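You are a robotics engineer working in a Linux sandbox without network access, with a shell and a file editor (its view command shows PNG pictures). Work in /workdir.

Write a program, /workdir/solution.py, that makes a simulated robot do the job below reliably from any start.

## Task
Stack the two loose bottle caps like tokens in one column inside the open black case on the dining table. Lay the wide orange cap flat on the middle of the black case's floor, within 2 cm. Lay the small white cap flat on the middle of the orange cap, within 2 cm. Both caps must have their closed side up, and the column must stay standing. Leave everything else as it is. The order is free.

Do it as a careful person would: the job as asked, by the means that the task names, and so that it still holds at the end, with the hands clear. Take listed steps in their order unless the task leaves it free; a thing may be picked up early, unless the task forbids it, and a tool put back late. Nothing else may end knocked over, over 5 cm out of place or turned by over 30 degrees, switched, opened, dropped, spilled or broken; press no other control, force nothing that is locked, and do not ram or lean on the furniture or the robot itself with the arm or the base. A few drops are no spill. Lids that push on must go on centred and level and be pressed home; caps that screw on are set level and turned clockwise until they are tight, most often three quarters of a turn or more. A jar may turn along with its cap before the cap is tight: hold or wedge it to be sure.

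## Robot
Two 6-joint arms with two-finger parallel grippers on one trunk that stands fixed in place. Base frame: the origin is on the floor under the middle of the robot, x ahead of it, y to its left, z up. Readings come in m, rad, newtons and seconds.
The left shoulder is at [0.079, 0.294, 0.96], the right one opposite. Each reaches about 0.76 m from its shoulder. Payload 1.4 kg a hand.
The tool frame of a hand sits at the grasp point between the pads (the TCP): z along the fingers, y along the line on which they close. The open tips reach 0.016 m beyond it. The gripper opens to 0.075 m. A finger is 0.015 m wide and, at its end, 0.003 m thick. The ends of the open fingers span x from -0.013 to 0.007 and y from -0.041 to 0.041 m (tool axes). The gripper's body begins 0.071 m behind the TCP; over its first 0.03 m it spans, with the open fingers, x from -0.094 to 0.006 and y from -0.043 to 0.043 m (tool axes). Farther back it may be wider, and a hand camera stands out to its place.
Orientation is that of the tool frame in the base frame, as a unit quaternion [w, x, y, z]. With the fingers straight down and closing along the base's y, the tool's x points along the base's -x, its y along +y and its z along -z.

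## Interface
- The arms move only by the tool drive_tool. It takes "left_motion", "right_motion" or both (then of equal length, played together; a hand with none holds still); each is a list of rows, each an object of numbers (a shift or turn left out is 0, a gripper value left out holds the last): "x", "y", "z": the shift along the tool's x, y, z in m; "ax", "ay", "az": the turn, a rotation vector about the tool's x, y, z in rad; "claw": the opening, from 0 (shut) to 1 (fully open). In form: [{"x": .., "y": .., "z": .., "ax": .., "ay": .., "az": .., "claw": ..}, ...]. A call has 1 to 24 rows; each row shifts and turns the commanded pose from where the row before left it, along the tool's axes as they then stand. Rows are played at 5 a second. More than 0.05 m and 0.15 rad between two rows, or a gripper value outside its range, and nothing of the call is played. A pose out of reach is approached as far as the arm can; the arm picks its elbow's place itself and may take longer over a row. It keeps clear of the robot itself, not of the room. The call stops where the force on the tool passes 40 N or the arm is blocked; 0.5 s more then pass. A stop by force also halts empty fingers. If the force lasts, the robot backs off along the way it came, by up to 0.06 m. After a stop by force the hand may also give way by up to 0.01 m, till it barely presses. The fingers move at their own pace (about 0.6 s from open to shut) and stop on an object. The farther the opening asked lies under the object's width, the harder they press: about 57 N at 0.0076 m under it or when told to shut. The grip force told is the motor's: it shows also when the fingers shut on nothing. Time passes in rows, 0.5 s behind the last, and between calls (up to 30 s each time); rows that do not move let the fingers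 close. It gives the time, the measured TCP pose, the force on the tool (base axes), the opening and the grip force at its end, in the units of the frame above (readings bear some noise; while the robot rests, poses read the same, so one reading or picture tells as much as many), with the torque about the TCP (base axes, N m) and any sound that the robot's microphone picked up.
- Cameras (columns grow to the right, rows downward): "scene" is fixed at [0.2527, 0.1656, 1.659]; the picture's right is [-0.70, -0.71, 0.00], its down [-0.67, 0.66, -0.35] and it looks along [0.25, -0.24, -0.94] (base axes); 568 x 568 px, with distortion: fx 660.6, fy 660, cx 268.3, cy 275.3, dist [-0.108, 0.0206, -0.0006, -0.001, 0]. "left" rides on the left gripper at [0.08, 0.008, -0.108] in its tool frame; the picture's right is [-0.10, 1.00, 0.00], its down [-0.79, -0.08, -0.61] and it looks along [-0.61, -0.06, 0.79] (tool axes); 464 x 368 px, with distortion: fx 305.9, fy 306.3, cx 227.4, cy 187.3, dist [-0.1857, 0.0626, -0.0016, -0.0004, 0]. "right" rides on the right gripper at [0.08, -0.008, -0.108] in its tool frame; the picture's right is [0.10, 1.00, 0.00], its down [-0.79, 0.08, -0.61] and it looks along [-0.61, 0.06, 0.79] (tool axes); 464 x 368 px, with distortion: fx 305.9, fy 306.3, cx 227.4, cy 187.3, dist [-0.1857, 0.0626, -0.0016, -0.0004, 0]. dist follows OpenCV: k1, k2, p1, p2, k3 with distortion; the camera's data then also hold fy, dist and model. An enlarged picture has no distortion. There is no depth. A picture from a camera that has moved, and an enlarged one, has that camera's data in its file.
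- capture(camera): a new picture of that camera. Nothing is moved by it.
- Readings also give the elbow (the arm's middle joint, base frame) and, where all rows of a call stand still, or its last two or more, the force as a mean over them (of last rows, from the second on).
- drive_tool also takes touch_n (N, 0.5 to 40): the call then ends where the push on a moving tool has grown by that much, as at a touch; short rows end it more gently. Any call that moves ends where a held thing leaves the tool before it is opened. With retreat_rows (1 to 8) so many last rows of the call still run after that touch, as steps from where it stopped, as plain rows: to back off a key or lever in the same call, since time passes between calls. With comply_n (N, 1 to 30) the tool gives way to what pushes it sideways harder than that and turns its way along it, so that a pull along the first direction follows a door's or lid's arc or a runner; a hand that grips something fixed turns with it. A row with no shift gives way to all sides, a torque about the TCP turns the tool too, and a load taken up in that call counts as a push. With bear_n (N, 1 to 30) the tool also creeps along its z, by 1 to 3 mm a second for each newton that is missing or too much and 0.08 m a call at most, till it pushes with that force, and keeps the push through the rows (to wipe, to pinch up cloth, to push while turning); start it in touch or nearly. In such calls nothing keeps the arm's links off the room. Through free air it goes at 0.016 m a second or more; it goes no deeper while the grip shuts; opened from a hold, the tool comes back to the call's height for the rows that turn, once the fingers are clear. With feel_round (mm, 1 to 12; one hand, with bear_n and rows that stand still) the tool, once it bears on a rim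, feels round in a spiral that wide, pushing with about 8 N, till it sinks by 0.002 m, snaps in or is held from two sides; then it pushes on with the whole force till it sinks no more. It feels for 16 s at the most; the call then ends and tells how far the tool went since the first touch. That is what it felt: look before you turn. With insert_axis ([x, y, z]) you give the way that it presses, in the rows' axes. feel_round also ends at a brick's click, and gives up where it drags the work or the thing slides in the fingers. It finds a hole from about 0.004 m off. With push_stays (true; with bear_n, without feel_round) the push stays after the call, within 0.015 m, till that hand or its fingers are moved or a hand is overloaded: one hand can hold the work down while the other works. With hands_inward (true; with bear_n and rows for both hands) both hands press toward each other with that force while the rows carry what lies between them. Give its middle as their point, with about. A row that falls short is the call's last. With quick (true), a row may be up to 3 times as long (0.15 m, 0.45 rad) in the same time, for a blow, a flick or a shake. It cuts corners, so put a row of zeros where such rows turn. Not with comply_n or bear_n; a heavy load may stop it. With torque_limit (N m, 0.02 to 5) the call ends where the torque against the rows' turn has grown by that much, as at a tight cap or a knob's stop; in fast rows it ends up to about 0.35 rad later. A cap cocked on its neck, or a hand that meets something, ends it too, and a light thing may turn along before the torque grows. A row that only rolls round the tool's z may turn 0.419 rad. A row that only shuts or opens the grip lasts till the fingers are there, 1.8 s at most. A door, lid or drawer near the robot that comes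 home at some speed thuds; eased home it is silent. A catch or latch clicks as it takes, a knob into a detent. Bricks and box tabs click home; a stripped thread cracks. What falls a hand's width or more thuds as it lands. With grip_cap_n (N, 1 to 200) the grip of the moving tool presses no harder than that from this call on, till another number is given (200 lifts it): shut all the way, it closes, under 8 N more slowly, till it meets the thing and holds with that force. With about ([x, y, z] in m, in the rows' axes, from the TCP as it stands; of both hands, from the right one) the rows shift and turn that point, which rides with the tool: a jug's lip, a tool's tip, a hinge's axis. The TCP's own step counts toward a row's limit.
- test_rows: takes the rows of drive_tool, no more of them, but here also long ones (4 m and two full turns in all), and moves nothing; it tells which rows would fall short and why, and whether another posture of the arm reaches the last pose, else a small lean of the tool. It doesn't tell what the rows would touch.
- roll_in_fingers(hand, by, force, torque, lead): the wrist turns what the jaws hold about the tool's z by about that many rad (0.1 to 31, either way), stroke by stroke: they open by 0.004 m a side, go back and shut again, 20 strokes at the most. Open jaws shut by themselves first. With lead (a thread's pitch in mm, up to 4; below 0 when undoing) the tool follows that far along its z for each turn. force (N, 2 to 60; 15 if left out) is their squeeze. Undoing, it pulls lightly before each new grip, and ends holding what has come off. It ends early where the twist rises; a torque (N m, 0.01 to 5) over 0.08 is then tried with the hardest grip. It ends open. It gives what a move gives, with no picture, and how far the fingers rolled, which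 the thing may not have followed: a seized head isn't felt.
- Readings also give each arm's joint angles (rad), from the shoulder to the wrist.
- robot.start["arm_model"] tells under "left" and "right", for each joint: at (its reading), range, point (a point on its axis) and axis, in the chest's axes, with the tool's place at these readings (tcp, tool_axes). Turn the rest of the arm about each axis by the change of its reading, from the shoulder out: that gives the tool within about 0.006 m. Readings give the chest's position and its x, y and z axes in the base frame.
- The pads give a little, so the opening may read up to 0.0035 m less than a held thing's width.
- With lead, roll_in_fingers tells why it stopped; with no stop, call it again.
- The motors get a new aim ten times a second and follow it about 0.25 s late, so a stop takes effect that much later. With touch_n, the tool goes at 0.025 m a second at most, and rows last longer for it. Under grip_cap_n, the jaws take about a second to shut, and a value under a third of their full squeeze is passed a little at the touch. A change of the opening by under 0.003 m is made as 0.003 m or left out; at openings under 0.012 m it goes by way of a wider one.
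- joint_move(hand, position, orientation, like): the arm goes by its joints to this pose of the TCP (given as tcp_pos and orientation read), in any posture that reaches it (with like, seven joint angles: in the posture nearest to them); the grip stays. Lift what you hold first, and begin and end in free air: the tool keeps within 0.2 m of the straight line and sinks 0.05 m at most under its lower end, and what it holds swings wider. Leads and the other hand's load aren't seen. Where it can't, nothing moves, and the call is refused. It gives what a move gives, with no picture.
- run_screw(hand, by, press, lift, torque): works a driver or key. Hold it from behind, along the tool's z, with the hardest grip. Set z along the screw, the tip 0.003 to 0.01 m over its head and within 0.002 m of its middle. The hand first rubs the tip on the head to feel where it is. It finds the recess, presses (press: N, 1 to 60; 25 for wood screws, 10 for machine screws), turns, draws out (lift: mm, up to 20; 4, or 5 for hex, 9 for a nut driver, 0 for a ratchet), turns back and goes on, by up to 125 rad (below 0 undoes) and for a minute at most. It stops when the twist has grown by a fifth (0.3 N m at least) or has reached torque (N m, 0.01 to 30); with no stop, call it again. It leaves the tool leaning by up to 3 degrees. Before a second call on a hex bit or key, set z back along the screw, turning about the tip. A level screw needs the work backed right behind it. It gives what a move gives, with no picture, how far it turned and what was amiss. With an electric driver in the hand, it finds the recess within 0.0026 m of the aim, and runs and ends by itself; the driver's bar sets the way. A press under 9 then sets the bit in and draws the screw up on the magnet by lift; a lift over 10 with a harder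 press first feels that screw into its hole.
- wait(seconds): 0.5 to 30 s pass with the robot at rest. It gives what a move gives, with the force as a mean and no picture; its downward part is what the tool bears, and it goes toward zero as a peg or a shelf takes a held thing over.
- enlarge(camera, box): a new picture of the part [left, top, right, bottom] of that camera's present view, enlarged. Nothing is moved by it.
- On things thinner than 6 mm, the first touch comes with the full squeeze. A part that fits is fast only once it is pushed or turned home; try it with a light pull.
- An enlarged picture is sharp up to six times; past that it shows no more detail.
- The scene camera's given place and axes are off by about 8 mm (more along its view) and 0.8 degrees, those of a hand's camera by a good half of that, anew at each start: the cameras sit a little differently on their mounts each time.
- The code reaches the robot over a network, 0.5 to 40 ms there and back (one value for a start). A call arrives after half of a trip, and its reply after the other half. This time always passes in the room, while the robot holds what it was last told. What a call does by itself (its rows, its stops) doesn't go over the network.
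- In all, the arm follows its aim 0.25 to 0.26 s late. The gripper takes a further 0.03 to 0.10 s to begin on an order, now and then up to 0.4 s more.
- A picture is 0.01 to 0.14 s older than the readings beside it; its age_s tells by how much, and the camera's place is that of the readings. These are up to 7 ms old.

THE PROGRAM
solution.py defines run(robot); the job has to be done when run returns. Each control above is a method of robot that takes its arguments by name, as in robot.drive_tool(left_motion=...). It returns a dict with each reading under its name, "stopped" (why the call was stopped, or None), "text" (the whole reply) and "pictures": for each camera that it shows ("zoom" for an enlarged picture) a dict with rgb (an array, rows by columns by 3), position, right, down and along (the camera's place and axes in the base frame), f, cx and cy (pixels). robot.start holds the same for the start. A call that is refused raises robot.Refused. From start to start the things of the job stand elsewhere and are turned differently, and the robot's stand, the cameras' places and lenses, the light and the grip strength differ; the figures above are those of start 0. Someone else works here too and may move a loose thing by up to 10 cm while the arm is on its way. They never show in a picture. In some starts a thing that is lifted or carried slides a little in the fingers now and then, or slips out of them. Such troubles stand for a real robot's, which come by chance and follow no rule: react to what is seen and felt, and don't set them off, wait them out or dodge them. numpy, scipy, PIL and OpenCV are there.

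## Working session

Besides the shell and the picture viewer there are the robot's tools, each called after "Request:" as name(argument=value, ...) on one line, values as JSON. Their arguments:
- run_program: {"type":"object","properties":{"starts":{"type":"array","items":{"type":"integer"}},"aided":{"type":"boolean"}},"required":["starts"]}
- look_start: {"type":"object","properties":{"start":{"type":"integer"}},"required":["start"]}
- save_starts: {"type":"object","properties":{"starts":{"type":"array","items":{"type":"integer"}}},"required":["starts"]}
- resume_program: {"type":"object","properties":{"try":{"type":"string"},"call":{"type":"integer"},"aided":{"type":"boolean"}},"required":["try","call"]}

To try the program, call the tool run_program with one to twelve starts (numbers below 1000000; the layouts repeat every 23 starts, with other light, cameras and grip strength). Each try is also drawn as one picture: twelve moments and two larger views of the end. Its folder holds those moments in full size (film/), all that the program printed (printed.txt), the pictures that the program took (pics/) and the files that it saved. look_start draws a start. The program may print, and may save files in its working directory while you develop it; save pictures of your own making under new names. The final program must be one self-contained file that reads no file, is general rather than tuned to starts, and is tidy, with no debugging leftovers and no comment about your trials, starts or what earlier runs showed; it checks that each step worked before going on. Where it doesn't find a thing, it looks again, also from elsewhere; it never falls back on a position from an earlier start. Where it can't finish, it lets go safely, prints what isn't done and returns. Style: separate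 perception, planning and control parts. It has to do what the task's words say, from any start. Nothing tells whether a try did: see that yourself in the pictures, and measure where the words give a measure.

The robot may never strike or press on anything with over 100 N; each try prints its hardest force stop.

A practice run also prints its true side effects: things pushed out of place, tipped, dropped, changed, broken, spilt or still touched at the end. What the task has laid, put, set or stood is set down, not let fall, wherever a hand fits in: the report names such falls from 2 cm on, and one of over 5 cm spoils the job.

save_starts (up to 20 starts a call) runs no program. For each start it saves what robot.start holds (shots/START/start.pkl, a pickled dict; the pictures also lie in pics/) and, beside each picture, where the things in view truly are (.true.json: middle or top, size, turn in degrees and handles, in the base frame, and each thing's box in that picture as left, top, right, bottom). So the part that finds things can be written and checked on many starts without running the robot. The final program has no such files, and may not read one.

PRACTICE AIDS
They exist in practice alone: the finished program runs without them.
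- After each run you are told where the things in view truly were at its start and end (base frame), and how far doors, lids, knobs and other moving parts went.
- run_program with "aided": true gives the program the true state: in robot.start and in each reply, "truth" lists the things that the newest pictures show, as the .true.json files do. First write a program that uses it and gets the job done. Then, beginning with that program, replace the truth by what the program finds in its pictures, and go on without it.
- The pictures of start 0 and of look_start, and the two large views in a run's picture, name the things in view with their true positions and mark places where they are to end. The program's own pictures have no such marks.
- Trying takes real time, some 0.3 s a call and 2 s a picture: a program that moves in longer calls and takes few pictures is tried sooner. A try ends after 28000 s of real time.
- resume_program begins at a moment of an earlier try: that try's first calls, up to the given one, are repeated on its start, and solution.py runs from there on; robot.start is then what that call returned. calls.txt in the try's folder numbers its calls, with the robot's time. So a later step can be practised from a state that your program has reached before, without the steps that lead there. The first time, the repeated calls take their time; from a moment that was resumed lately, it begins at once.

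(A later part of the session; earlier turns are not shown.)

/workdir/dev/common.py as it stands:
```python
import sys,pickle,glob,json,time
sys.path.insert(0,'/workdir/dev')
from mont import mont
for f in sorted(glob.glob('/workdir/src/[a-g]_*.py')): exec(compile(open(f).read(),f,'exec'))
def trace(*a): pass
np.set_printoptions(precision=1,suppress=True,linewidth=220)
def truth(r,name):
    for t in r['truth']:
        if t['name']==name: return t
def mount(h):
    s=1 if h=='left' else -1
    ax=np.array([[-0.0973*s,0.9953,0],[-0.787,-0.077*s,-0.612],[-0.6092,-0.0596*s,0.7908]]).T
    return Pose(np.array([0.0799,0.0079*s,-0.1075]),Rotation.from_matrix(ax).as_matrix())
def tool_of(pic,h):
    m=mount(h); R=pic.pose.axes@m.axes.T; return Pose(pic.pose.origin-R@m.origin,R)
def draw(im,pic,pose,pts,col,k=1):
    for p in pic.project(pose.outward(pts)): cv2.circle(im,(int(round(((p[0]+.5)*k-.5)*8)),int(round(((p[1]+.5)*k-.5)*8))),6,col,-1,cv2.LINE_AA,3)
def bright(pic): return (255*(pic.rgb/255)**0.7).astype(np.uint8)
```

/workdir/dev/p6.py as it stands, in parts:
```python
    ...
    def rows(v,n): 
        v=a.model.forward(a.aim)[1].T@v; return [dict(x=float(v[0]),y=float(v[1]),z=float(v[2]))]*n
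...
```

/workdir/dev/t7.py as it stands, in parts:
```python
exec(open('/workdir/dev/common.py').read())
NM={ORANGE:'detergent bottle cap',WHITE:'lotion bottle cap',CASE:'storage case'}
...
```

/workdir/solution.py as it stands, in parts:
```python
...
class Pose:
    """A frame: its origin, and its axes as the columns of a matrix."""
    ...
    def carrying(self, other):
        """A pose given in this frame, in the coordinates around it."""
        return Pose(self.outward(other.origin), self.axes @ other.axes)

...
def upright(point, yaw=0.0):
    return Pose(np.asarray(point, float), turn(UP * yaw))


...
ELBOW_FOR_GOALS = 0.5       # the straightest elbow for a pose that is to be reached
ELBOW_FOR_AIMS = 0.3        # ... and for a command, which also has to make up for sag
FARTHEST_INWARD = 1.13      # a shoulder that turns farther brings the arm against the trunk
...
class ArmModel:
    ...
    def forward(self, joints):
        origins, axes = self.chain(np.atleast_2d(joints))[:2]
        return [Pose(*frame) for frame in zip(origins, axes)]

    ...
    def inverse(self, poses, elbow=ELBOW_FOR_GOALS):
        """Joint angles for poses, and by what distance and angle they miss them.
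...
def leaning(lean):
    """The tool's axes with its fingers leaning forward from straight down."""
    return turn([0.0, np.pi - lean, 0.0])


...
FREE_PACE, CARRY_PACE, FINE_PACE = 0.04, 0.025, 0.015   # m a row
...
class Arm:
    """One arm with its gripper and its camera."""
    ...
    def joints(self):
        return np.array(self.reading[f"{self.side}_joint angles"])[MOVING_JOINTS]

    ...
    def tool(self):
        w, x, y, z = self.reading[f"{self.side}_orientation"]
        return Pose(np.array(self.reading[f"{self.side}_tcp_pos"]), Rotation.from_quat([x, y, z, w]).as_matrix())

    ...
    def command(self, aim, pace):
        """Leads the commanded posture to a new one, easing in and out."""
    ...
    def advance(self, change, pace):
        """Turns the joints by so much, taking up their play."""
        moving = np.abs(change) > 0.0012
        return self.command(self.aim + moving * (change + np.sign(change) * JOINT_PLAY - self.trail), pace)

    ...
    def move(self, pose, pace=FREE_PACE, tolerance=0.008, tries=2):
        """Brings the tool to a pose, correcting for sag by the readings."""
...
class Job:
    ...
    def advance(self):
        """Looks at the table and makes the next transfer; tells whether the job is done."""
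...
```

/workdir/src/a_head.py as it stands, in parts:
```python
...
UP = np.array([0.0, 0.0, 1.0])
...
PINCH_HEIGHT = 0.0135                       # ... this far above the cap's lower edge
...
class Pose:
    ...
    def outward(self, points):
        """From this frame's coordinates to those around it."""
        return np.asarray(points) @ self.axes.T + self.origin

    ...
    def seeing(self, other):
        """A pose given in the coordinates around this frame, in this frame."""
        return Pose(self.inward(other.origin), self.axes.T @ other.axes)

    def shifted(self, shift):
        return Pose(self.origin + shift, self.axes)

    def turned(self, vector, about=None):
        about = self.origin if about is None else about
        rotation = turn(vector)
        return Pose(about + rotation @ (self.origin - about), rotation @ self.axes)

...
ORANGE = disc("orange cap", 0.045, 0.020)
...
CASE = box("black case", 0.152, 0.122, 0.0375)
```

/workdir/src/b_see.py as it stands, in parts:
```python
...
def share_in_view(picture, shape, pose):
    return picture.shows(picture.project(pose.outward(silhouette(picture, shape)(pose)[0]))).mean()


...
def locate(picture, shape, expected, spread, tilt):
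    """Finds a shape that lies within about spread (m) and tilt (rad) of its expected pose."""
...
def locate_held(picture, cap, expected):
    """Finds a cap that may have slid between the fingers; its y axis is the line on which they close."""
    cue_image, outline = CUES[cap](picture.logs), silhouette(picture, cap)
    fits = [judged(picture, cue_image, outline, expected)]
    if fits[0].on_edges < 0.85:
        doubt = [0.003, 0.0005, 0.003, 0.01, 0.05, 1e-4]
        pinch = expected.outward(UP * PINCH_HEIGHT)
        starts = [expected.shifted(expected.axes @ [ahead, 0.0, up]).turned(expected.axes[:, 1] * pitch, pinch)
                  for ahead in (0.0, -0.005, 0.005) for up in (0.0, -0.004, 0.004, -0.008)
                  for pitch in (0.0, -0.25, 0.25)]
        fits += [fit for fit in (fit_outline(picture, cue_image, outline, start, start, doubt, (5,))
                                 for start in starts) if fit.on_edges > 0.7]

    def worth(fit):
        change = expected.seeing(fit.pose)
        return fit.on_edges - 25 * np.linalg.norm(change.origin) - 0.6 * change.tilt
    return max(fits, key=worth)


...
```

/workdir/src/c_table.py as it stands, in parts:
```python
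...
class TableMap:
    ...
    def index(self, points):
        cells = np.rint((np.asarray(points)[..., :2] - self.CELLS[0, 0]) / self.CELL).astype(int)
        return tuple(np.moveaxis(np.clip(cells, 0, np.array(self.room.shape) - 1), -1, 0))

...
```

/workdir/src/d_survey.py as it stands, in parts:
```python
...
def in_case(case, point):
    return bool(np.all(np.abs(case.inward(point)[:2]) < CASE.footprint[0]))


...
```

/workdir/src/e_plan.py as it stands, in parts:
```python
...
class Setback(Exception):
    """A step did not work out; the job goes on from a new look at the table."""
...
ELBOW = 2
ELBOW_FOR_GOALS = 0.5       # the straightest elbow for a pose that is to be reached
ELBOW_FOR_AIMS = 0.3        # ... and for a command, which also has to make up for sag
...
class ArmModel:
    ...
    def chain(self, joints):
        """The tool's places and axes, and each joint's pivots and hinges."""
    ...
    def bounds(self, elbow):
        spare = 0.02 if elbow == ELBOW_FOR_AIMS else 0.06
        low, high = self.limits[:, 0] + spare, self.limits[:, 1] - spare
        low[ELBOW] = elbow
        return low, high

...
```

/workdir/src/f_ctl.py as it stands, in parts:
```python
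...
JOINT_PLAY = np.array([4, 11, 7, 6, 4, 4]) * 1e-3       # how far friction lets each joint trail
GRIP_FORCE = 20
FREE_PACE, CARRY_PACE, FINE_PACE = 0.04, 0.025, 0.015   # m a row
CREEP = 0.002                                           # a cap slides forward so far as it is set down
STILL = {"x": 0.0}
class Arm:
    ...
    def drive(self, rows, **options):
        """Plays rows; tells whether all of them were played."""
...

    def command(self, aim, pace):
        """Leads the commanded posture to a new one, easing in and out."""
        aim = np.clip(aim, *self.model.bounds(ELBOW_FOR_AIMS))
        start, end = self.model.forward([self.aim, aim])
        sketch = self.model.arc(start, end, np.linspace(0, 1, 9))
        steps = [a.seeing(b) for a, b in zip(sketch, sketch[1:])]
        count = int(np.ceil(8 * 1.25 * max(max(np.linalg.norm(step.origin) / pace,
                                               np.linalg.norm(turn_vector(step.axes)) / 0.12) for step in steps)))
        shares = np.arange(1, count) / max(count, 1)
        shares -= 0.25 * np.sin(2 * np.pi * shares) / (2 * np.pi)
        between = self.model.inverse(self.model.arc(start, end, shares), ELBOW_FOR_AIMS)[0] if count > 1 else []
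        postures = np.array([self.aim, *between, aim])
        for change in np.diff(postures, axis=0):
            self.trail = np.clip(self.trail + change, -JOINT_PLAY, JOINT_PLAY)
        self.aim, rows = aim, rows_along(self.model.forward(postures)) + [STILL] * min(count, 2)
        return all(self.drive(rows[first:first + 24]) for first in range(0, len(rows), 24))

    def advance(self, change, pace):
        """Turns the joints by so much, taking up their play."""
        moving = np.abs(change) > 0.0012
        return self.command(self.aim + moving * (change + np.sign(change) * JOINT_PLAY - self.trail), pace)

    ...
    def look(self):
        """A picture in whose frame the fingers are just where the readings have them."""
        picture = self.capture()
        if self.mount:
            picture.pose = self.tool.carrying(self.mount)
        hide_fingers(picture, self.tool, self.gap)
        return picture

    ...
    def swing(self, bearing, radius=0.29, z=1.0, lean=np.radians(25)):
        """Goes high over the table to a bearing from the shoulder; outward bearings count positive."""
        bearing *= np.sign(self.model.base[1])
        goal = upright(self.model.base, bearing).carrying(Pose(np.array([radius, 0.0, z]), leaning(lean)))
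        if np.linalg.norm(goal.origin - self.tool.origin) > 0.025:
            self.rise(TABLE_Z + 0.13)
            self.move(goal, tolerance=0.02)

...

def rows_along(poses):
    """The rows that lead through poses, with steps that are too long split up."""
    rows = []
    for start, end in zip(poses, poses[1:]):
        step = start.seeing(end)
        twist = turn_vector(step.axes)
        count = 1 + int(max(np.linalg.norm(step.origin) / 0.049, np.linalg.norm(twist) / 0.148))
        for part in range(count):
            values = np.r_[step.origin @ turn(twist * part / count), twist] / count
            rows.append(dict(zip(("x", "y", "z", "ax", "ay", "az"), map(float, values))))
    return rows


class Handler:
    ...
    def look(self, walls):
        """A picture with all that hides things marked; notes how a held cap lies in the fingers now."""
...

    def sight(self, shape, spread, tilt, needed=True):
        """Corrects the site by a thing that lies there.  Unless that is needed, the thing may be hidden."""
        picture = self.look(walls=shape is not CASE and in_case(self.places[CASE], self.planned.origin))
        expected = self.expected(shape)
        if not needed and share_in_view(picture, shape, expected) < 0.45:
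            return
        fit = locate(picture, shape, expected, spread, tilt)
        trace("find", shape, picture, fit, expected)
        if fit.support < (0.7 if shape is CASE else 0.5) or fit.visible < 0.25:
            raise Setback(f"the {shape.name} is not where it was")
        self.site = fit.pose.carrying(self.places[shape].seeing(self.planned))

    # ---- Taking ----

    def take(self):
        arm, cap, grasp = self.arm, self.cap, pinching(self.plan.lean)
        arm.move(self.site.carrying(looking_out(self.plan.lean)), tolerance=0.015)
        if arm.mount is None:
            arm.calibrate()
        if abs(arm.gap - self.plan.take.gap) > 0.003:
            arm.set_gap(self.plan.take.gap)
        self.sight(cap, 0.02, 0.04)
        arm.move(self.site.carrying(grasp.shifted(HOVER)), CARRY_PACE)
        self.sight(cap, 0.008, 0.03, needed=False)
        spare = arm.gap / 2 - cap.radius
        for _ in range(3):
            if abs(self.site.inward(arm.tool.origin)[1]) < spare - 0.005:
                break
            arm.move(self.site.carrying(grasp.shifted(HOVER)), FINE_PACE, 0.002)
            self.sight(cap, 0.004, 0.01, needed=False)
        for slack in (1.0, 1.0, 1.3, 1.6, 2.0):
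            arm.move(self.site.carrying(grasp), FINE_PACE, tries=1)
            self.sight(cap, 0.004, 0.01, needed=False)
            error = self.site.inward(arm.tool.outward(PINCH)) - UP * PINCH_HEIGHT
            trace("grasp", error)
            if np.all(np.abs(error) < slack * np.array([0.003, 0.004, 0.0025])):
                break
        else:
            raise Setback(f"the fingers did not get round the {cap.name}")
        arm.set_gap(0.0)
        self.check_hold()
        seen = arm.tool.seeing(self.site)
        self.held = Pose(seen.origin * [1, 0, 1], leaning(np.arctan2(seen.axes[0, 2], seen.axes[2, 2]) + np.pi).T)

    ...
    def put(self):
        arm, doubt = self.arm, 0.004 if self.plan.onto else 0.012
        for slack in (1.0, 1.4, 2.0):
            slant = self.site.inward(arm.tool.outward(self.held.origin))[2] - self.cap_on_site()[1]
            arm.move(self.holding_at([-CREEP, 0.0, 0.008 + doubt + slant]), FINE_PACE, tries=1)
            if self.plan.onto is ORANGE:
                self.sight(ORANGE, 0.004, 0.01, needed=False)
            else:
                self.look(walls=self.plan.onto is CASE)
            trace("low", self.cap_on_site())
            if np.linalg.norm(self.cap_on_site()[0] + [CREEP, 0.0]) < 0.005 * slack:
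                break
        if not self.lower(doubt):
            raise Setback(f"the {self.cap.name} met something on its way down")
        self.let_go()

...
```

```bash
cd /workdir && cat > dev/why.py <<'E'
import sys,re
n=int(sys.argv[2]); L=open(sys.argv[1]+'/out.txt').read().split('\n'); shown=0
plans=[i for i,l in enumerate(L) if 'PLAN' in l]+[len(L)]
for a,b in zip(plans,plans[1:]):
    seg=L[a:b]
    if any('Setback' in l for l in seg) and shown<n:
        shown+=1
        for l in seg:
            if 'zoom' in l or '>>> The' in l or 'grasp' in l: continue
            print(re.sub(r' +',' ',l)[:165])
            if 'Setback' in l: break
E
python dev/why.py runs/012_start104 1 | tail -22 | head -14;  python dev/why.py runs/012_start116 2 | grep -v "lower\|find orange" | cut -c1-140
```

```text
[ 26.2] move left [346.9 221.7 774.7] err [ 3.4 -0.9 0.4] elbow 2.43 twist 0.0 gap 75.0 F [-2.4, 1.7, 1.1]
[ 26.2] find orange cap sup 0.83 vis 1.00 d [-0. 0.3 0.5] [ 0.1 -0. -0. ] at [349.6 218.8 753. ] tilt 4.0
[ 27.2] move left [346.9 221.9 775.2] err [-2.5 1. 0.3] elbow 2.43 twist 0.0 gap 75.0 F [3.2, -1.4, -2.6]
[ 27.2] find orange cap sup 0.86 vis 1.00 d [0. 0.5 0.4] [-0. 0. -0.] at [349.6 219.3 753.4] tilt 4.0
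[ 32.7] move left [348.1 221.2 835.2] err [ 1. -1.6 0.6] elbow 2.33 twist 0.0 gap 44.1 F [-0.5, -0.1, -2.3]
[ 32.7] held orange cap sup 0.92 vis 0.67 d [0. 0. 0.] [0. 0. 0.] at [353.5 214.5 814. ] tilt 3.7
[ 36.1] move left [549.6 116.7 836.3] err [2. 0.3 0.2] elbow 1.32 twist 0.0 gap 44.1 F [-5.2, 2.2, 0.4]
[ 36.1] held orange cap sup 1.00 vis 0.67 d [-0.8 -0.1 -0.3] [ 0.1 -2.8 -0. ] at [558.2 114.3 814.8] tilt 2.3
[ 36.1] find black case sup 0.88 vis 0.72 d [ -0.8 -19.2 -3.8] [-0.8 -3.1 -2.2] at [613.3 113.1 751.2] tilt 3.2
[ 38.3] move left [611. 112.7 833.4] err [ -9.7 3. -23.1] elbow 0.50 twist 2.9 gap 44.1 F [13.0, -4.8, -2.3]
[ 39.6] move left [611. 112.7 833.4] err [15.8 -3.9 30.1] elbow 0.50 twist 2.9 gap 44.1 F [3.5, -1.9, 0.3]
[ 43.7] move left [349.5 219.8 835.7] err [-15.9 4.2 -9.2] elbow 2.28 twist 0.0 gap 44.1 F [2.8, -1.3, -1.2]
[ 44.7] move left [349.5 219.8 835.7] err [-2.6 0.5 -0.1] elbow 2.28 twist 0.0 gap 44.1 F [-3.5, -0.8, -0.5]
[ 46.6] move left [347.3 222.2 789.8] err [-0.2 1.2 -0.6] elbow 2.37 twist 0.0 gap 44.1 F [-0.3, -0.9, 2.2]
[ 7.1] PLAN orange cap black case right lean 40 take 51 (0.0, gap 0.075) put 38 (1.1) h 0.820 cost 2.1 [643.2 -52.5 764. ]
[ 14.6] move right [319.8 22.9 885. ] err [-3.2 3.8 -0.1] elbow 1.83 twist 0.0 gap 74.9 F [-2.0, -3.3, -0.2]
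[ 22.3] fingers 0.99 [ 1.2 -2.7 -1.8]
[ 24.3] move right [357.4 41.3 814.7] err [ 0.2 -4.1 -0.5] elbow 1.99 twist 0.0 gap 74.9 F [-0.5, 0.3, 1.8]
[ 26.1] move right [366.1 49.6 772.8] err [-0.3 2.5 1.1] elbow 1.95 twist 0.0 gap 74.9 F [-0.7, -2.4, 1.5]
[ 31.8] move right [367.9 56.1 833.4] err [-0.7 -2.4 -1.6] elbow 1.87 twist 0.0 gap 44.4 F [-0.3, 0.1, -2.5]
[ 31.8] held orange cap sup 1.00 vis 0.67 d [0. 0. 0.] [0. 0. 0.] at [370.8 57.8 812.2] tilt 4.5
[ 35.8] move right [598.3 -87.6 834.1] err [1. 0.7 1.8] elbow 1.27 twist 0.0 gap 44.4 F [-5.8, -0.5, 2.0]
[ 35.8] held orange cap sup 0.96 vis 0.67 d [0. 0. 0.] [0. 0. 0.] at [604.8 -82.6 816.8] tilt 0.2
[ 35.8] find black case sup 0.99 vis 0.71 d [ 12.3 -11.1 -9.2] [0.1 3.1 2.5] at [659.5 -54.8 745.8] tilt 3.1
[ 37.7] move right [657.8 -56.8 825.1] err [ -8.1 -2.9 -24.2] elbow 0.50 twist 3.6 gap 44.4 F [11.3, 4.4, -1.4]
[ 39.0] move right [657.8 -56.8 825.1] err [14.5 5.2 44.1] elbow 0.50 twist 3.6 gap 44.4 F [4.0, 2.3, 1.5]
[ 43.5] move right [367.9 56.1 833.4] err [ -6.1 -6. -15.2] elbow 1.87 twist 0.0 gap 44.4 F [2.9, 1.9, -1.3]
[ 44.5] move right [367.9 56.1 833.4] err [ 1.2 -1.5 1. ] elbow 1.87 twist 0.0 gap 44.4 F [3.1, 3.8, -1.8]
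[ 46.4] move right [366.3 53.4 787.5] err [1.3 0.3 2.2] elbow 1.93 twist 0.0 gap 44.4 F [0.3, -0.2, 0.6]
[ 58.1] move right [368.7 55.5 823. ] err [ -1.9 -3.3 -10.6] elbow 1.91 twist 0.0 gap 58.4 F [-0.3, -0.2, -2.2]
>>> Setback: the right arm did not get to where it was sent.
[ 66.1] PLAN orange cap black case right lean 37 take 51 (0.0, gap 0.075) put 23 (4.2) h 0.820 cost 4.4 [643. -52.5 764. ]
[ 73.8] move right [321.7 27.1 885. ] err [-3.2 1.3 1.8] elbow 1.81 twist 0.0 gap 58.4 F [-2.0, -3.7, -1.4]
[ 77.3] move right [359.7 45.9 814.7] err [-0.9 -2. -0.2] elbow 1.91 twist 0.0 gap 74.9 F [-0.7, -0.2, 2.0]
[ 79.1] move right [368. 54.2 774.1] err [3.8 1.3 2.7] elbow 1.86 twist 0.0 gap 74.9 F [-1.5, -0.8, 1.5]
[ 84.6] move right [373.1 61.4 836.5] err [-4.4 -1.8 -3.5] elbow 1.77 twist 0.0 gap 44.1 F [0.8, -0.8, -3.4]
[ 86.0] move right [373.1 61.4 836.5] err [ 3.1 -0.3 1.5] elbow 1.77 twist 0.0 gap 44.1 F [0.8, 1.8, -1.7]
[ 86.0] held orange cap sup 0.92 vis 0.72 d [0. 0. 0.] [0. 0. 0.] at [378. 62.8 815.9] tilt 3.5
[ 89.7] move right [593.5 -73.5 836.9] err [-0.8 -0.7 0.9] elbow 1.23 twist 0.0 gap 44.1 F [-5.4, -1.8, -0.1]
[ 89.7] held orange cap sup 0.94 vis 0.72 d [0. 0. 0.] [0. 0. 0.] at [596.2 -72.7 815.9] tilt 0.2
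[ 89.7] find black case sup 0.98 vis 0.78 d [ 10.2 -13.2 -9.7] [-0.4 3.9 2.3] at [658.8 -57.7 745.3] tilt 3.9
[ 91.6] move right [659.7 -55.6 827.3] err [-11.1 -3.1 -32.5] elbow 0.50 twist 5.6 gap 44.1 F [12.9, 6.1, -3.0]
[ 93.1] move right [659.7 -55.6 827.3] err [ 9.3 2.6 29.7] elbow 0.50 twist 5.6 gap 44.1 F [9.5, 4.2, 0.3]
[ 97.6] move right [373.1 61.4 836.5] err [-2.7 0.4 -0.9] elbow 1.77 twist 0.0 gap 44.1 F [2.6, 3.2, -0.4]
[ 99.6] move right [371.5 58.8 790.6] err [ 0.1 -1.4 2. ] elbow 1.84 twist 0.0 gap 44.1 F [-1.2, 0.8, 2.5]
[ 111.3] move right [373.5 57.7 825.3] err [ -3.3 -4.2 -10.2] elbow 1.83 twist 0.0 gap 58.1 F [-0.4, 0.0, -3.1]
>>> Setback: the right arm did not get to where it was sent.
```

```bash
cd /workdir && cat > dev/probe1.py <<'E'

def trace(*a): pass
def run(robot):
    np.set_printoptions(precision=3, suppress=True, linewidth=200)
    arm = Arm(robot, "right")
    def pose(R): return upright(arm.model.base, 0.3).carrying(Pose(np.array([R, 0, 0.85]), leaning(np.radians(40))))
    def show(tag):
        a = arm.model.forward([arm.aim])[0]
        print(tag, 'aim', arm.aim[1:4], 'is', arm.joints[1:4], 'tool-aim', ((arm.tool.origin - a.origin) * 1000).round(1), 'F', arm.reading['right_wrist_force'], 't', arm.reading['t'], 'j3', arm.reading['right_joint angles'][2])
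    arm.move(pose(0.45)); 
    for R in (0.625, 0.635, 0.645, 0.66):
        arm.move(pose(0.57)); show('back')
        goal = arm.model.inverse([pose(R)])[0][0]
        arm.advance(goal - arm.joints, CARRY_PACE); print(R, 'goal', goal[1:4]); show('  0')
        for k in range(3):
            arm.reading = robot.wait(seconds=0.5); show('  w')
E
cat src/[a-g]_*.py dev/probe1.py > solution.py
```

```text
(no output)
```

Request:
run_program(starts=[116])

```text
start 116: the program crashed; ended at 26 s after 20 calls; force stops 0; side effects: none; picture: runs/013_start116/film.png
truly, at the start (base frame, m): detergent bottle cap middle [0.361, 0.063, 0.77], turned -45.0 degrees; black case top [0.654, -0.052, 0.764], turned -146.0 degrees; lotion bottle cap middle [0.432, 0.134, 0.769], turned -45.0 degrees; aa battery middle [0.312, 0.155, 0.767], turned -45.0 degrees; overshoe pouch middle [0.554, 0.378, 0.769], turned -105.0 degrees; storage case middle [0.654, -0.052, 0.779], turned -146.0 degrees; plastic carrier bag middle [0.348, 0.563, 0.806]
truly, at the end (base frame, m): detergent bottle cap middle [0.361, 0.063, 0.77], turned -45.0 degrees; black case top [0.654, -0.052, 0.764], turned -146.0 degrees; lotion bottle cap middle [0.432, 0.134, 0.769], turned -45.0 degrees; storage case middle [0.654, -0.052, 0.779], turned -146.0 degrees; aa battery middle [0.312, 0.155, 0.767], turned -45.0 degrees; overshoe pouch middle [0.554, 0.378, 0.769], turned -105.0 degrees; plastic carrier bag middle [0.348, 0.563, 0.806]
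back aim [0.815 1.323 0.31 ] is [0.798 1.342 0.3  ] tool-aim [-2.3  0.6  3.2] F [-6.0, -1.5, 0.7] t 4.5 j3 0.0
0.625 goal [1.081 0.817 0.546]
  0 aim [1.098 0.797 0.556] is [1.084 0.796 0.557] tool-aim [ 1.9 -0.7  9.2] F [2.4, 0.3, 1.9] t 6.0 j3 0.0
  w aim [1.098 0.797 0.556] is [1.084 0.798 0.557] tool-aim [ 1.7 -0.7  8.8] F [3.1, -0.1, 1.8] t 7.0 j3 0.0
  w aim [1.098 0.797 0.556] is [1.084 0.798 0.557] tool-aim [ 1.4 -0.6  8.8] F [3.8, 0.1, 2.4] t 8.1 j3 0.0
  w aim [1.098 0.797 0.556] is [1.084 0.798 0.557] tool-aim [ 1.3 -0.6  8.7] F [3.3, 0.0, 1.8] t 9.1 j3 0.0
back aim [0.781 1.302 0.315] is [0.806 1.293 0.319] tool-aim [ -0.2  -1.1 -10.8] F [1.1, 0.7, -2.5] t 11.3 j3 0.0
0.635 goal [1.16  0.663 0.62 ]
  0 aim [1.157 0.672 0.616] is [1.159 0.644 0.63 ] tool-aim [2.6 0.8 7.3] F [6.8, 2.6, 1.9] t 13.1 j3 0.0
  w aim [1.157 0.672 0.616] is [1.159 0.653 0.63 ] tool-aim [0.9 0.2 4.1] F [5.6, 1.0, 2.5] t 14.1 j3 0.0
  w aim [1.157 0.672 0.616] is [1.159 0.654 0.63 ] tool-aim [0.9 0.2 4. ] F [5.6, 1.8, 1.8] t 15.1 j3 0.0
  w aim [1.157 0.672 0.616] is [1.159 0.654 0.63 ] tool-aim [0.8 0.2 3.9] F [5.1, 0.9, 1.3] t 16.1 j3 0.0
back aim [0.819 1.291 0.329] is [0.812 1.29  0.326] tool-aim [ 1.7 -0.3  4.8] F [-6.9, -3.2, 0.6] t 18.6 j3 0.0
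0.645 goal [1.245 0.5   0.687]
  0 aim [1.252 0.501 0.69 ] is [1.283 0.497 0.71 ] tool-aim [ -7.5  -0.3 -19.5] F [13.9, 4.1, -1.3] t 20.3 j3 0.0
  w aim [1.252 0.501 0.69 ] is [1.281 0.487 0.7  ] tool-aim [ -3.3   0.6 -14.2] F [9.2, 3.3, -0.4] t 21.3 j3 0.0
  w aim [1.252 0.501 0.69 ] is [1.281 0.499 0.698] tool-aim [ -5.3   0.2 -18.2] F [12.0, 5.7, -1.3] t 22.4 j3 0.0
  w aim [1.252 0.501 0.69 ] is [1.281 0.499 0.698] tool-aim [ -5.3   0.2 -18.2] F [12.8, 3.6, -2.6] t 23.4 j3 0.0
Traceback (most recent call last):
  File "solution.py", line 1301, in run
    arm.move(pose(0.57)); show('back')
    ~~~~~~~~^^^^^^^^^^^^
  File "solution.py", line 974, in move
    raise Setback(f"the {self.side} arm did not get to where it was sent")
<run_path>.Setback: the right arm did not get to where it was sent
```

```bash
cd /workdir && cat > dev/probe1.py <<'E'

def trace(*a): pass
def run(robot):
    np.set_printoptions(precision=3, suppress=True, linewidth=200)
    arm = Arm(robot, "right")
    def pose(R,z=0.85): return upright(arm.model.base, 0.3).carrying(Pose(np.array([R, 0, z]), leaning(np.radians(40))))
    def show(tag):
        a = arm.model.forward([arm.aim])[0]
        print(tag, 'aim', arm.aim[1:4], 'is', arm.joints[1:4], 'd', ((arm.tool.origin - a.origin) * 1000).round(1), 'F', arm.reading['right_wrist_force'], round(arm.reading['t'],1), 'OUT' if 'out of reach' in arm.reading['text'] else '')
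    arm.move(pose(0.45)); arm.move(pose(0.61)); show('0')
    d = arm.model.inverse([pose(0.61)])[0][0] - arm.aim
    for R, z in [(R, .85) for R in np.arange(0.62, 0.657, 0.004)] + [(0.648, .85), (0.644, .85), (0.640, .86), (0.636, .87), (0.640, .86), (.644, .85), (.648, .84), (.63, .85), (.61, .85)]:
        arm.command(arm.model.inverse([pose(R, z)], 0.1)[0][0], 0.002); show(f'{R:.3f} {z}')
E
cat src/[a-g]_*.py dev/probe1.py | sed 's/^ELBOW_FOR_AIMS = 0.3/ELBOW_FOR_AIMS = 0.1/' > solution.py
```

```text
(no output)
```

Request:
run_program(starts=[116])

```text
start 116: the program ran to its end; ended at 45 s after 23 calls; force stops 0; side effects: none; picture: runs/014_start116/film.png
truly, at the start (base frame, m): detergent bottle cap middle [0.361, 0.063, 0.77], turned -45.0 degrees; black case top [0.654, -0.052, 0.764], turned -146.0 degrees; lotion bottle cap middle [0.432, 0.134, 0.769], turned -45.0 degrees; aa battery middle [0.312, 0.155, 0.767], turned -45.0 degrees; overshoe pouch middle [0.554, 0.378, 0.769], turned -105.0 degrees; storage case middle [0.654, -0.052, 0.779], turned -146.0 degrees; plastic carrier bag middle [0.348, 0.563, 0.806]
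truly, at the end (base frame, m): detergent bottle cap middle [0.361, 0.063, 0.77], turned -45.0 degrees; black case top [0.654, -0.052, 0.764], turned -146.0 degrees; lotion bottle cap middle [0.432, 0.134, 0.769], turned -45.0 degrees; storage case middle [0.654, -0.052, 0.779], turned -146.0 degrees; aa battery middle [0.312, 0.155, 0.767], turned -45.0 degrees; overshoe pouch middle [0.554, 0.378, 0.769], turned -105.0 degrees; plastic carrier bag middle [0.348, 0.563, 0.806]
0 aim [0.969 1.036 0.439] is [0.991 1.025 0.447] d [ -0.6  -2.4 -10. ] F [5.5, 1.7, -0.5] 6.8 
0.620 0.85 aim [1.048 0.88  0.515] is [1.037 0.883 0.517] d [0.2 0.4 6. ] F [-6.4, -2.3, 0.3] 9.7 
0.624 0.85 aim [1.074 0.83  0.539] is [1.059 0.84  0.538] d [-0.5  0.7  5.2] F [-7.6, -1.8, -0.5] 11.2 
0.628 0.85 aim [1.103 0.775 0.566] is [1.096 0.773 0.564] d [1.4 1.5 5.1] F [-5.8, -2.0, 0.8] 12.8 
0.632 0.85 aim [1.134 0.714 0.595] is [1.124 0.717 0.592] d [0.7 1.4 5.1] F [-6.1, -1.8, -0.5] 14.3 
0.636 0.85 aim [1.169 0.644 0.629] is [1.154 0.658 0.62 ] d [0.5 1.  5.6] F [-3.4, -0.9, 1.7] 15.8 
0.640 0.85 aim [1.212 0.56  0.671] is [1.197 0.569 0.665] d [1.1 0.6 7.3] F [1.2, -0.2, 1.9] 17.4 
0.644 0.85 aim [1.271 0.444 0.729] is [1.281 0.438 0.738] d [-2.4  0.1 -5.6] F [4.8, 2.5, 1.2] 18.9 
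0.648 0.85 aim [1.372 0.24  0.825] is [1.353 0.288 0.806] d [-1.5  0.  -2.7] F [1.4, 0.7, -1.5] 20.4 
0.652 0.85 aim [1.426 0.137 0.867] is [1.316 0.394 0.745] d [ -4.7  -1.  -11.3] F [0.6, 0.6, -0.7] 21.4 
0.656 0.85 aim [1.308 0.388 0.712] is [1.257 0.466 0.663] d [1.6 1.5 9.7] F [-13.4, -4.4, 0.1] 22.9 
0.648 0.85 aim [1.372 0.24  0.825] is [1.347 0.326 0.782] d [ -2.4   0.  -10.6] F [4.5, 2.7, -0.8] 24.6 
0.644 0.85 aim [1.271 0.444 0.729] is [1.234 0.501 0.695] d [0.4 0.6 6. ] F [-13.2, -4.5, -1.5] 26.1 
0.640 0.86 aim [1.22  0.504 0.719] is [1.211 0.518 0.703] d [1.1 1.4 1.9] F [-2.9, -1.4, -0.6] 28.5 
0.636 0.87 aim [1.178 0.548 0.717] is [1.185 0.565 0.7  ] d [-0.1  0.3 -8.4] F [0.3, -0.3, -1.4] 30.8 
0.640 0.86 aim [1.22  0.504 0.719] is [1.206 0.52  0.716] d [-1.4  0.2  2.8] F [-0.2, -0.5, 1.9] 33.2 
0.644 0.85 aim [1.271 0.444 0.729] is [1.234 0.49  0.709] d [-0.8  0.7  8.2] F [-1.3, -1.0, 1.4] 35.5 
0.648 0.84 aim [1.342 0.339 0.762] is [1.307 0.412 0.723] d [-0.8  0.6 -0. ] F [3.4, 0.9, 0.0] 37.8 
0.630 0.85 aim [1.118 0.745 0.58 ] is [1.127 0.789 0.559] d [ -6.8  -1.6 -19.4] F [-4.0, -1.4, -1.9] 41.4 
0.610 0.85 aim [0.99  0.991 0.463] is [1.005 0.997 0.461] d [ -2.5  -0.3 -10.5] F [6.8, 2.3, -0.5] 44.9
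```

```bash
cd /workdir && python dev/why.py runs/012_start120 1 | cut -c1-150; grep -h "find white" runs/012_start120/out.txt | awk '{print $1,$2,$6,$7,$8}' | tr '\n' ';'; echo; grep -B2 -h "find black" runs/012_start123/out.txt | grep -v "held\|^--" | tr -s ' '| cut -c1-135 | sed -n '3,10p'; python dev/t10.py runs/012_start120 $(grep "find white.*sup 0.[0-4]" runs/012_start120/out.txt | head -3 | sed 's/^\[ *\([0-9.]*\)\].*/\1/'); cp /tmp/v.png /tmp/v1.png; python dev/t10.py runs/012_start123 $(grep "find black.*sup 0.[0-6]" runs/012_start123/out.txt | head -3 | sed 's/^\[ *\([0-9.]*\)\].*/\1/'); python -c "
from PIL import Image; import numpy as np
Image.fromarray(np.vstack([np.array(Image.open(f)) for f in ('/tmp/v1.png','/tmp/v.png')])).save('/tmp/v.png')"
```

```text
[ 63.4] PLAN white cap orange cap right lean 46 take 32 (2.9, gap 0.059) put 13 (0.0) h 0.820 cost 6.9 [ 662.3 -156. 784. ]
[ 72.5] move right [594.9 27.8 885. ] err [-3. 5.4 -0.5] elbow 0.50 twist 11.1 gap 57.7 F [5.3, 2.2, 1.4]
[ 72.5] find white cap sup 1.00 vis 1.00 d [ -2.5 14.3 -14. ] [-1.2 1.7 -0. ] at [635.1 68.2 746. ] tilt 2.1
[ 74.5] move right [621.7 60.2 808.3] err [ 3.2 -1.3 -1.2] elbow 0.50 twist 0.8 gap 57.7 F [-0.1, -1.0, 1.0]
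[ 74.5] find white cap sup 0.92 vis 1.00 d [4.7 4.7 5.7] [-0.2 1.4 0. ] at [639.9 73. 751.5] tilt 3.5
[ 76.3] move right [634.3 69.4 771.6] err [ 0. -0.8 6.2] elbow 0.50 twist 5.7 gap 57.7 F [-1.3, -1.3, 1.9]
[ 76.3] find white cap sup 0.42 vis 1.00 d [-6.8 -3.5 2.5] [ 0.2 -0.3 0. ] at [633.2 69.6 754.4] tilt 3.1
>>> Setback: the white cap is not where it was.
[ 72.5] sup 1.00 vis;[ 74.5] sup 0.92 vis;[ 76.3] sup 0.42 vis;[ 95.6] sup 1.00 vis;[ 98.9] sup 0.90 vis;[ 101.1] sup 0.57 vis;[ 102.5] sup 0.22 vis;[ 121.5] sup 0.98 vis;[ 124.4] sup 0.93 vis;[ 126.2] sup 0.35 vis;[ 145.2] sup 1.00 vis;[ 148.1] sup 0.97 vis;[ 149.9] sup 0.56 vis;[ 151.2] sup 0.21 vis;[ 169.8] sup 0.99 vis;[ 171.8] sup 0.88 vis;[ 173.6] sup 0.46 vis;[ 192.7] sup 1.00 vis;[ 195.4] sup 1.00 vis;[ 197.2] sup 0.44 vis;[ 227.9] sup 1.00 vis;[ 229.7] sup 1.00 vis;[ 231.7] sup 0.94 vis;[ 232.7] sup 0.94 vis;[ 273.6] sup 1.00 vis;[ 275.3] sup 1.00 vis;[ 277.1] sup 0.93 vis;[ 278.1] sup 0.88 vis;
[ 86.7] move right [610.8 -76. 850.1] err [1.2 0. 4.7] elbow 1.19 twist 0.0 gap 43.7 F [-6.2, -2.2, -0.5]
[ 86.7] find black case sup 0.99 vis 0.82 d [ 2.9 -22.7 2.6] [-2.8 -2.4 -0.7] at [688.4 -69. 772.8] tilt 3.6
[ 88.7] move right [680.9 -72.4 856.1] err [2.8 2. 6.8] elbow 0.50 twist 1.7 gap 43.7 F [-13.9, -5.8, 0.4]
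[ 88.7] find black case sup 0.42 vis 0.36 d [ 0.4 0.5 11.5] [-0. -0.7 -2.6] at [687.4 -68.9 784.3] tilt 4.1
[ 134.7] move right [ 621.3 -102.4 849. ] err [ 0.6 -0.9 3. ] elbow 1.20 twist 0.0 gap 43.7 F [-7.3, -1.6, 1.1]
[ 134.7] find black case sup 1.00 vis 0.76 d [ 3.7 -21.7 2.3] [-2.6 -1.9 -0.2] at [687.5 -68.1 772.7] tilt 3.3
[ 136.7] move right [682.4 -71.2 852.2] err [1.9 2. 7.5] elbow 0.50 twist 2.8 gap 43.7 F [-14.0, -5.3, 0.5]
[ 136.7] find black case sup 0.16 vis 0.51 d [ -5.2 -15.7 12. ] [-0. -0.1 -3.3] at [702.3 -74.7 785.3] tilt 3.3
```

View /tmp/v.png

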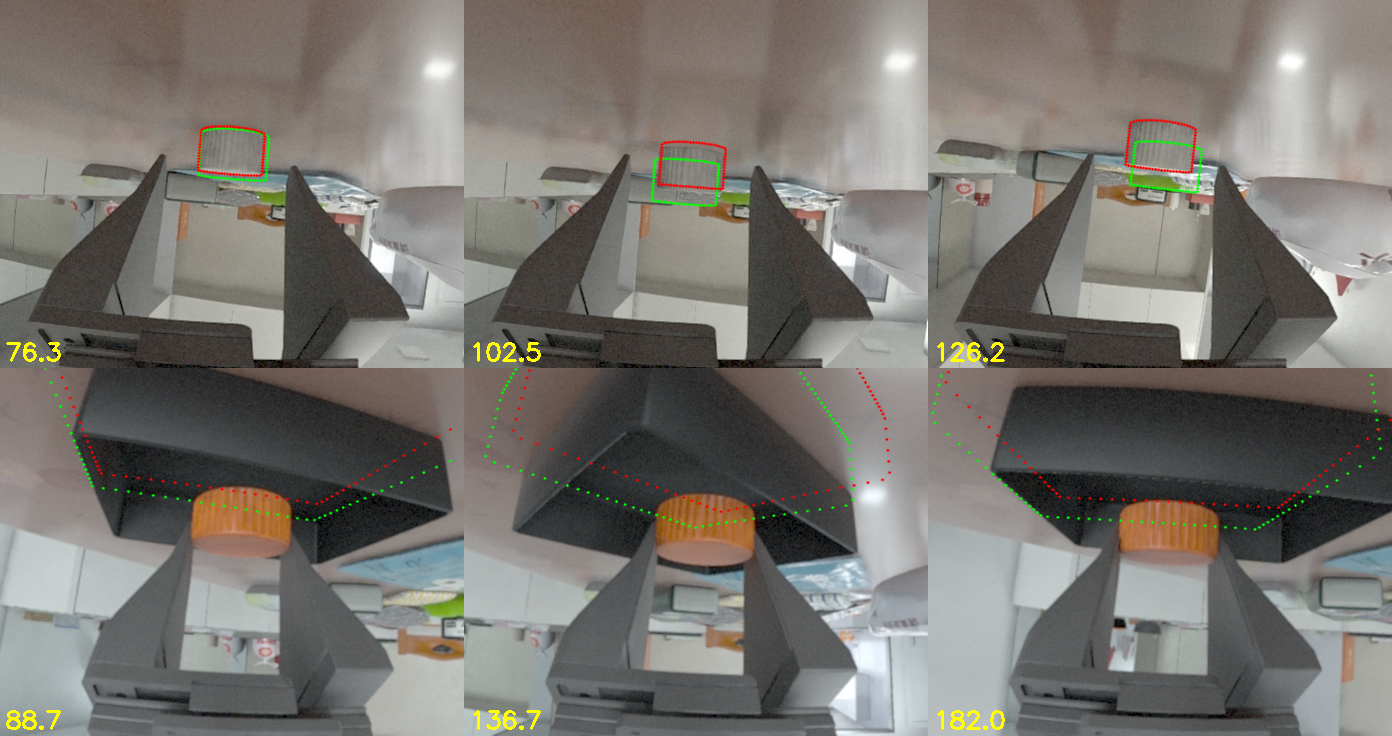

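```bash
cd /workdir && grep -n "PLAN" runs/012_start113/out.txt | cut -c1-120; awk '/PLAN white/{n++} n==1' runs/012_start113/out.txt | tr -s ' ' | grep -v "zoom\|>>>" | tail -22 | cut -c1-130 | head -17
```

```text
7:[   6.9] PLAN orange cap black case right lean 25 take 58 (0.0, gap 0.075) put 8 (0.4) h 0.820 cost 0.4 [549.8 -90.1 7
42:[  58.6] PLAN white cap orange cap left lean 37 take -11 (0.0, gap 0.059) put -38 (0.4) h 0.820 cost 0.7 [552.4 -88.9
84:[ 108.1] PLAN white cap orange cap left lean 37 take -39 (0.0, gap 0.059) put -38 (0.5) h 0.820 cost 0.8 [552.9 -89.4
[ 84.7] held white cap sup 0.88 vis 0.57 d [0. 0. 0.] [0. 0. 0.] at [431.1 210.8 818.8] tilt 1.5
[ 88.8] move left [505.4 -51.8 837.8] err [-1.7 -0.5 1.6] elbow 1.27 twist 0.0 gap 28.3 F [-4.6, 3.6, -0.3]
[ 88.8] held white cap sup 1.00 vis 0.58 d [ 0.9 -0.1 -0.5] [0.2 1.5 0. ] at [512.2 -59.2 819. ] tilt 1.3
[ 88.8] find black case sup 0.98 vis 0.82 d [ -3.8 -19.6 2.5] [ 0.6 -0.6 -0.9] at [ 559.9 -107.2 760.4] tilt 0.8
[ 90.9] move left [ 553.8 -100. 840.6] err [ 0.3 -0.1 1.5] elbow 0.50 twist 0.1 gap 28.3 F [-5.2, 5.6, 1.0]
[ 90.9] held white cap sup 1.00 vis 0.58 d [0. 0. 0.] [0. 0. 0.] at [ 562.8 -107.1 821.8] tilt 0.7
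[ 90.9] find orange cap sup 1.00 vis 0.78 d [-2.1 4.6 2.9] [-0.2 -0.2 0. ] at [ 560.6 -101.6 767.4] tilt 0.7
[ 92.3] move left [550.1 -93.6 819.6] err [-1.6 1.6 -5.4] elbow 0.73 twist 0.0 gap 28.3 F [5.8, -4.3, -1.0]
[ 92.3] held white cap sup 0.95 vis 0.57 d [-4. 0.1 2.1] [-0. -1.5 -0. ] at [554.3 -96.5 796.1] tilt 1.5
[ 92.3] low [-8.2 0.3] 8.3
[ 93.4] move left [553.5 -96.5 818.1] err [-0.2 -2.9 7.3] elbow 0.52 twist 0.0 gap 28.3 F [-5.1, 3.8, 0.8]
[ 93.4] held white cap sup 0.98 vis 0.58 d [ 4.5 -0.2 -2.7] [0.1 1.4 0. ] at [ 562.3 -106.8 804.6] tilt 1.1
[ 93.4] find orange cap sup 0.94 vis 0.68 d [-1.8 1. 0.8] [-0.1 -0.1 -0. ] at [ 558.7 -100.6 768.2] tilt 0.6
[ 93.4] low [ 6.6 -2.2] 16.2
[ 94.6] move left [547.8 -92. 821. ] err [ -2.7 2.6 -14.2] elbow 0.77 twist 0.0 gap 28.3 F [-3.4, 1.9, -0.5]
[ 94.6] held white cap sup 1.00 vis 0.57 d [-0. -0. 0.8] [ 0.1 -2.5 -0. ] at [553.9 -96.7 786.6] tilt 1.3
[ 94.6] low [-6.2 0.2] -1.9
```

```bash
cd /workdir && grep -h "held orange" runs/011_start1{07,10,11}/out.txt runs/012_*/out.txt | awk -F'd \\[' '{split($3 $2,a,"]"); print $0}' | grep -v "d \[0. 0. 0.\]" | grep -o "d \[.*\] at" | tr -s ' ' | awk '{s=$0; gsub(/[][]/," ",s); split(s,v," "); if (v[2]^2+v[4]^2>6) print}' | tr '\n' ';'; cat > dev/ed.py <<'E'
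def sub(path, old, new):
    path='/workdir/'+path; s=open(path).read(); assert s.count(old)==1, (path, s.count(old), old); open(path,'w').write(s.replace(old,new))
def between(path, a, b, new):
    path='/workdir/'+path; s=open(path).read(); i=s.index(a); j=s.index(b,i) if b else len(s); open(path,'w').write(s[:i]+new+s[j:])
A,B,C,D,P,F,G=('src/'+n+'.py' for n in ('a_head','b_see','c_table','d_survey','e_plan','f_ctl','g_job'))
E
python - <<'E'
exec(open('/workdir/dev/ed.py').read())
sub(P,"ELBOW_FOR_GOALS = 0.5 ","ELBOW_FOR_GOALS = 0.72")
sub(P,"ELBOW_FOR_AIMS = 0.3 ","ELBOW_FOR_AIMS = 0.6 ")
between(F,"    def command(self","    def advance",'''    def command(self, aim, pace):
        """Leads the commanded posture to a new one, easing in and out so that the soft joints do not swing."""
        aim = np.clip(aim, *self.model.bounds(ELBOW_FOR_AIMS))
        arc = self.model.arc(*self.model.forward([self.aim, aim]), np.linspace(0, 1, 17)[1:-1])
        way = np.array([self.aim, *self.model.inverse(arc, ELBOW_FOR_AIMS)[0], aim])
        lengths = np.linalg.norm(np.diff(self.model.chain(way)[0], axis=0), axis=1)
        efforts = np.maximum(lengths / pace, (np.abs(np.diff(way, axis=0)) / JOINT_PACE).max(axis=1))
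        marks = np.r_[0.0, np.cumsum(efforts + 1e-9)]
        postures = np.column_stack([np.interp(eased(marks[-1]), marks, angles) for angles in way.T])
        for change in np.diff(postures, axis=0):
            self.trail = np.clip(self.trail + change, -JOINT_PLAY, JOINT_PLAY)
        self.aim, rows = aim, rows_along(self.model.forward(postures)) + [STILL] * (2 if marks[-1] > 0.5 else 0)
        for first in range(0, len(rows), 24):
            if not self.drive(rows[first:first + 24]):
                break

''')
sub(F,'''def rows_along(poses):''','''def eased(length):
    """Marks from 0 to a length, at most 1 apart and closer toward both ends."""
    count = int(np.ceil(length + min(4.0, 3 * np.sqrt(length))))
    speeds = np.minimum(1.0, np.minimum(np.arange(count) + 0.5, count - 0.5 - np.arange(count)) / 4)
    return np.r_[0.0, np.cumsum(speeds)] * length / speeds.sum()


def rows_along(poses):''')
sub(F,'''GRIP_FORCE = 20
''','''JOINT_PACE = np.array([10, 6, 12, 12, 12, 12]) * 1e-2   # rad a row
GRIP_FORCE = 20
''')
between(B,"        doubt = [0.003, 0.0005","        fits += [",'''        doubt = [0.0015, 0.0005, 0.003, 0.01, 0.05, 1e-4]
        pinch = expected.outward(UP * PINCH_HEIGHT)
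        starts = [expected.shifted(expected.axes[:, 2] * up).turned(expected.axes[:, 1] * pitch, pinch)
                  for up in np.arange(-0.012, 0.007, 0.003) for pitch in (0.0, -0.2, 0.2)]
''')
between(F,"    def sight(self","    # ---- Taking",'''    def glimpse(self, shape, spread, tilt, in_view=0.45):
        """Corrects the site by a thing that lies there; tells whether enough of that was seen."""
        picture = self.look(walls=shape is not CASE and in_case(self.places[CASE], self.planned.origin))
        expected = self.expected(shape)
        if share_in_view(picture, shape, expected) < in_view:
            return False
        fit = locate(picture, shape, expected, spread, tilt)
        trace("find", shape, picture, fit, expected)
        if fit.support < (0.7 if shape is CASE else 0.55) or fit.visible < in_view:
            return False
        self.site = fit.pose.carrying(self.places[shape].seeing(self.planned))
        return True

    def sight(self, shape, spread, tilt):
        """As glimpse, for a thing that has to be seen before the hand may go on."""
        if not self.glimpse(shape, spread, tilt, in_view=0.2):
            raise Setback(f"the {shape.name} is not where it was")

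''')
s=open('/workdir/'+F).read()
s=s.replace("self.sight(cap, 0.008, 0.03, needed=False)","self.sight(cap, 0.008, 0.03)").replace("self.sight(cap, 0.004, 0.01, needed=False)","self.glimpse(cap, 0.004, 0.01)").replace("self.sight(ORANGE, 0.004, 0.01, needed=False)","self.glimpse(ORANGE, 0.004, 0.01)")
open('/workdir/'+F,'w').write(s)
E
grep -n "ELBOW_FOR_.* = " src/e_plan.py; grep -n "strain = " src/e_plan.py; python dev/t7.py | awk '{ if ($0 ~ /lean 4[36]/ || $0 ~ />t/ || $0 !~ /lean/) print }'
```

```text
d [-3.7 0.1 0. ] [ 0. 7.5 -0. ] at;d [-3.1 0.1 -2.2] [ 0.2 7. -0. ] at;d [-2.1 0.1 -2.9] [0.1 3. 0. ] at;d [-1.4 0.1 -2.2] [ 0.1 0.7 -0. ] at;d [-5.3 0. 1.7] [0.2 5.4 0. ] at;d [-2.4 -0.1 -0.8] [-0. 2.4 -0. ] at;d [-3. 0. 1.6] [ 0. 1.8 -0. ] at;d [-0.9 -0.1 -3.6] [ 0.1 -2.1 -0. ] at;15:ELBOW_FOR_GOALS = 0.72      # the straightest elbow for a pose that is to be reached
16:ELBOW_FOR_AIMS = 0.6        # ... and for a command, which also has to make up for sag
185:        strain = excess(-joints[::3, ELBOW], -0.95, 0.2) + excess(twist[:, 0], 0.0, np.radians(3))
 5 w>o right lean 46 take R0.670 sw   0 c 1.1 g0.059 put R0.612 sw   0 c 0.0 h0.820 tot 5.1 0.2s
 8 o>b right lean 43 take R0.477 sw   0 c 0.0 g0.075 put R0.650 sw -30 c 2.4 h0.820 tot 4.6 0.2s
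11 w>o left  lean 43 take R0.518 sw -30 c 0.4 g0.059 put R0.664 sw   0 c 1.5 h0.820 tot 4.2 0.2s
```

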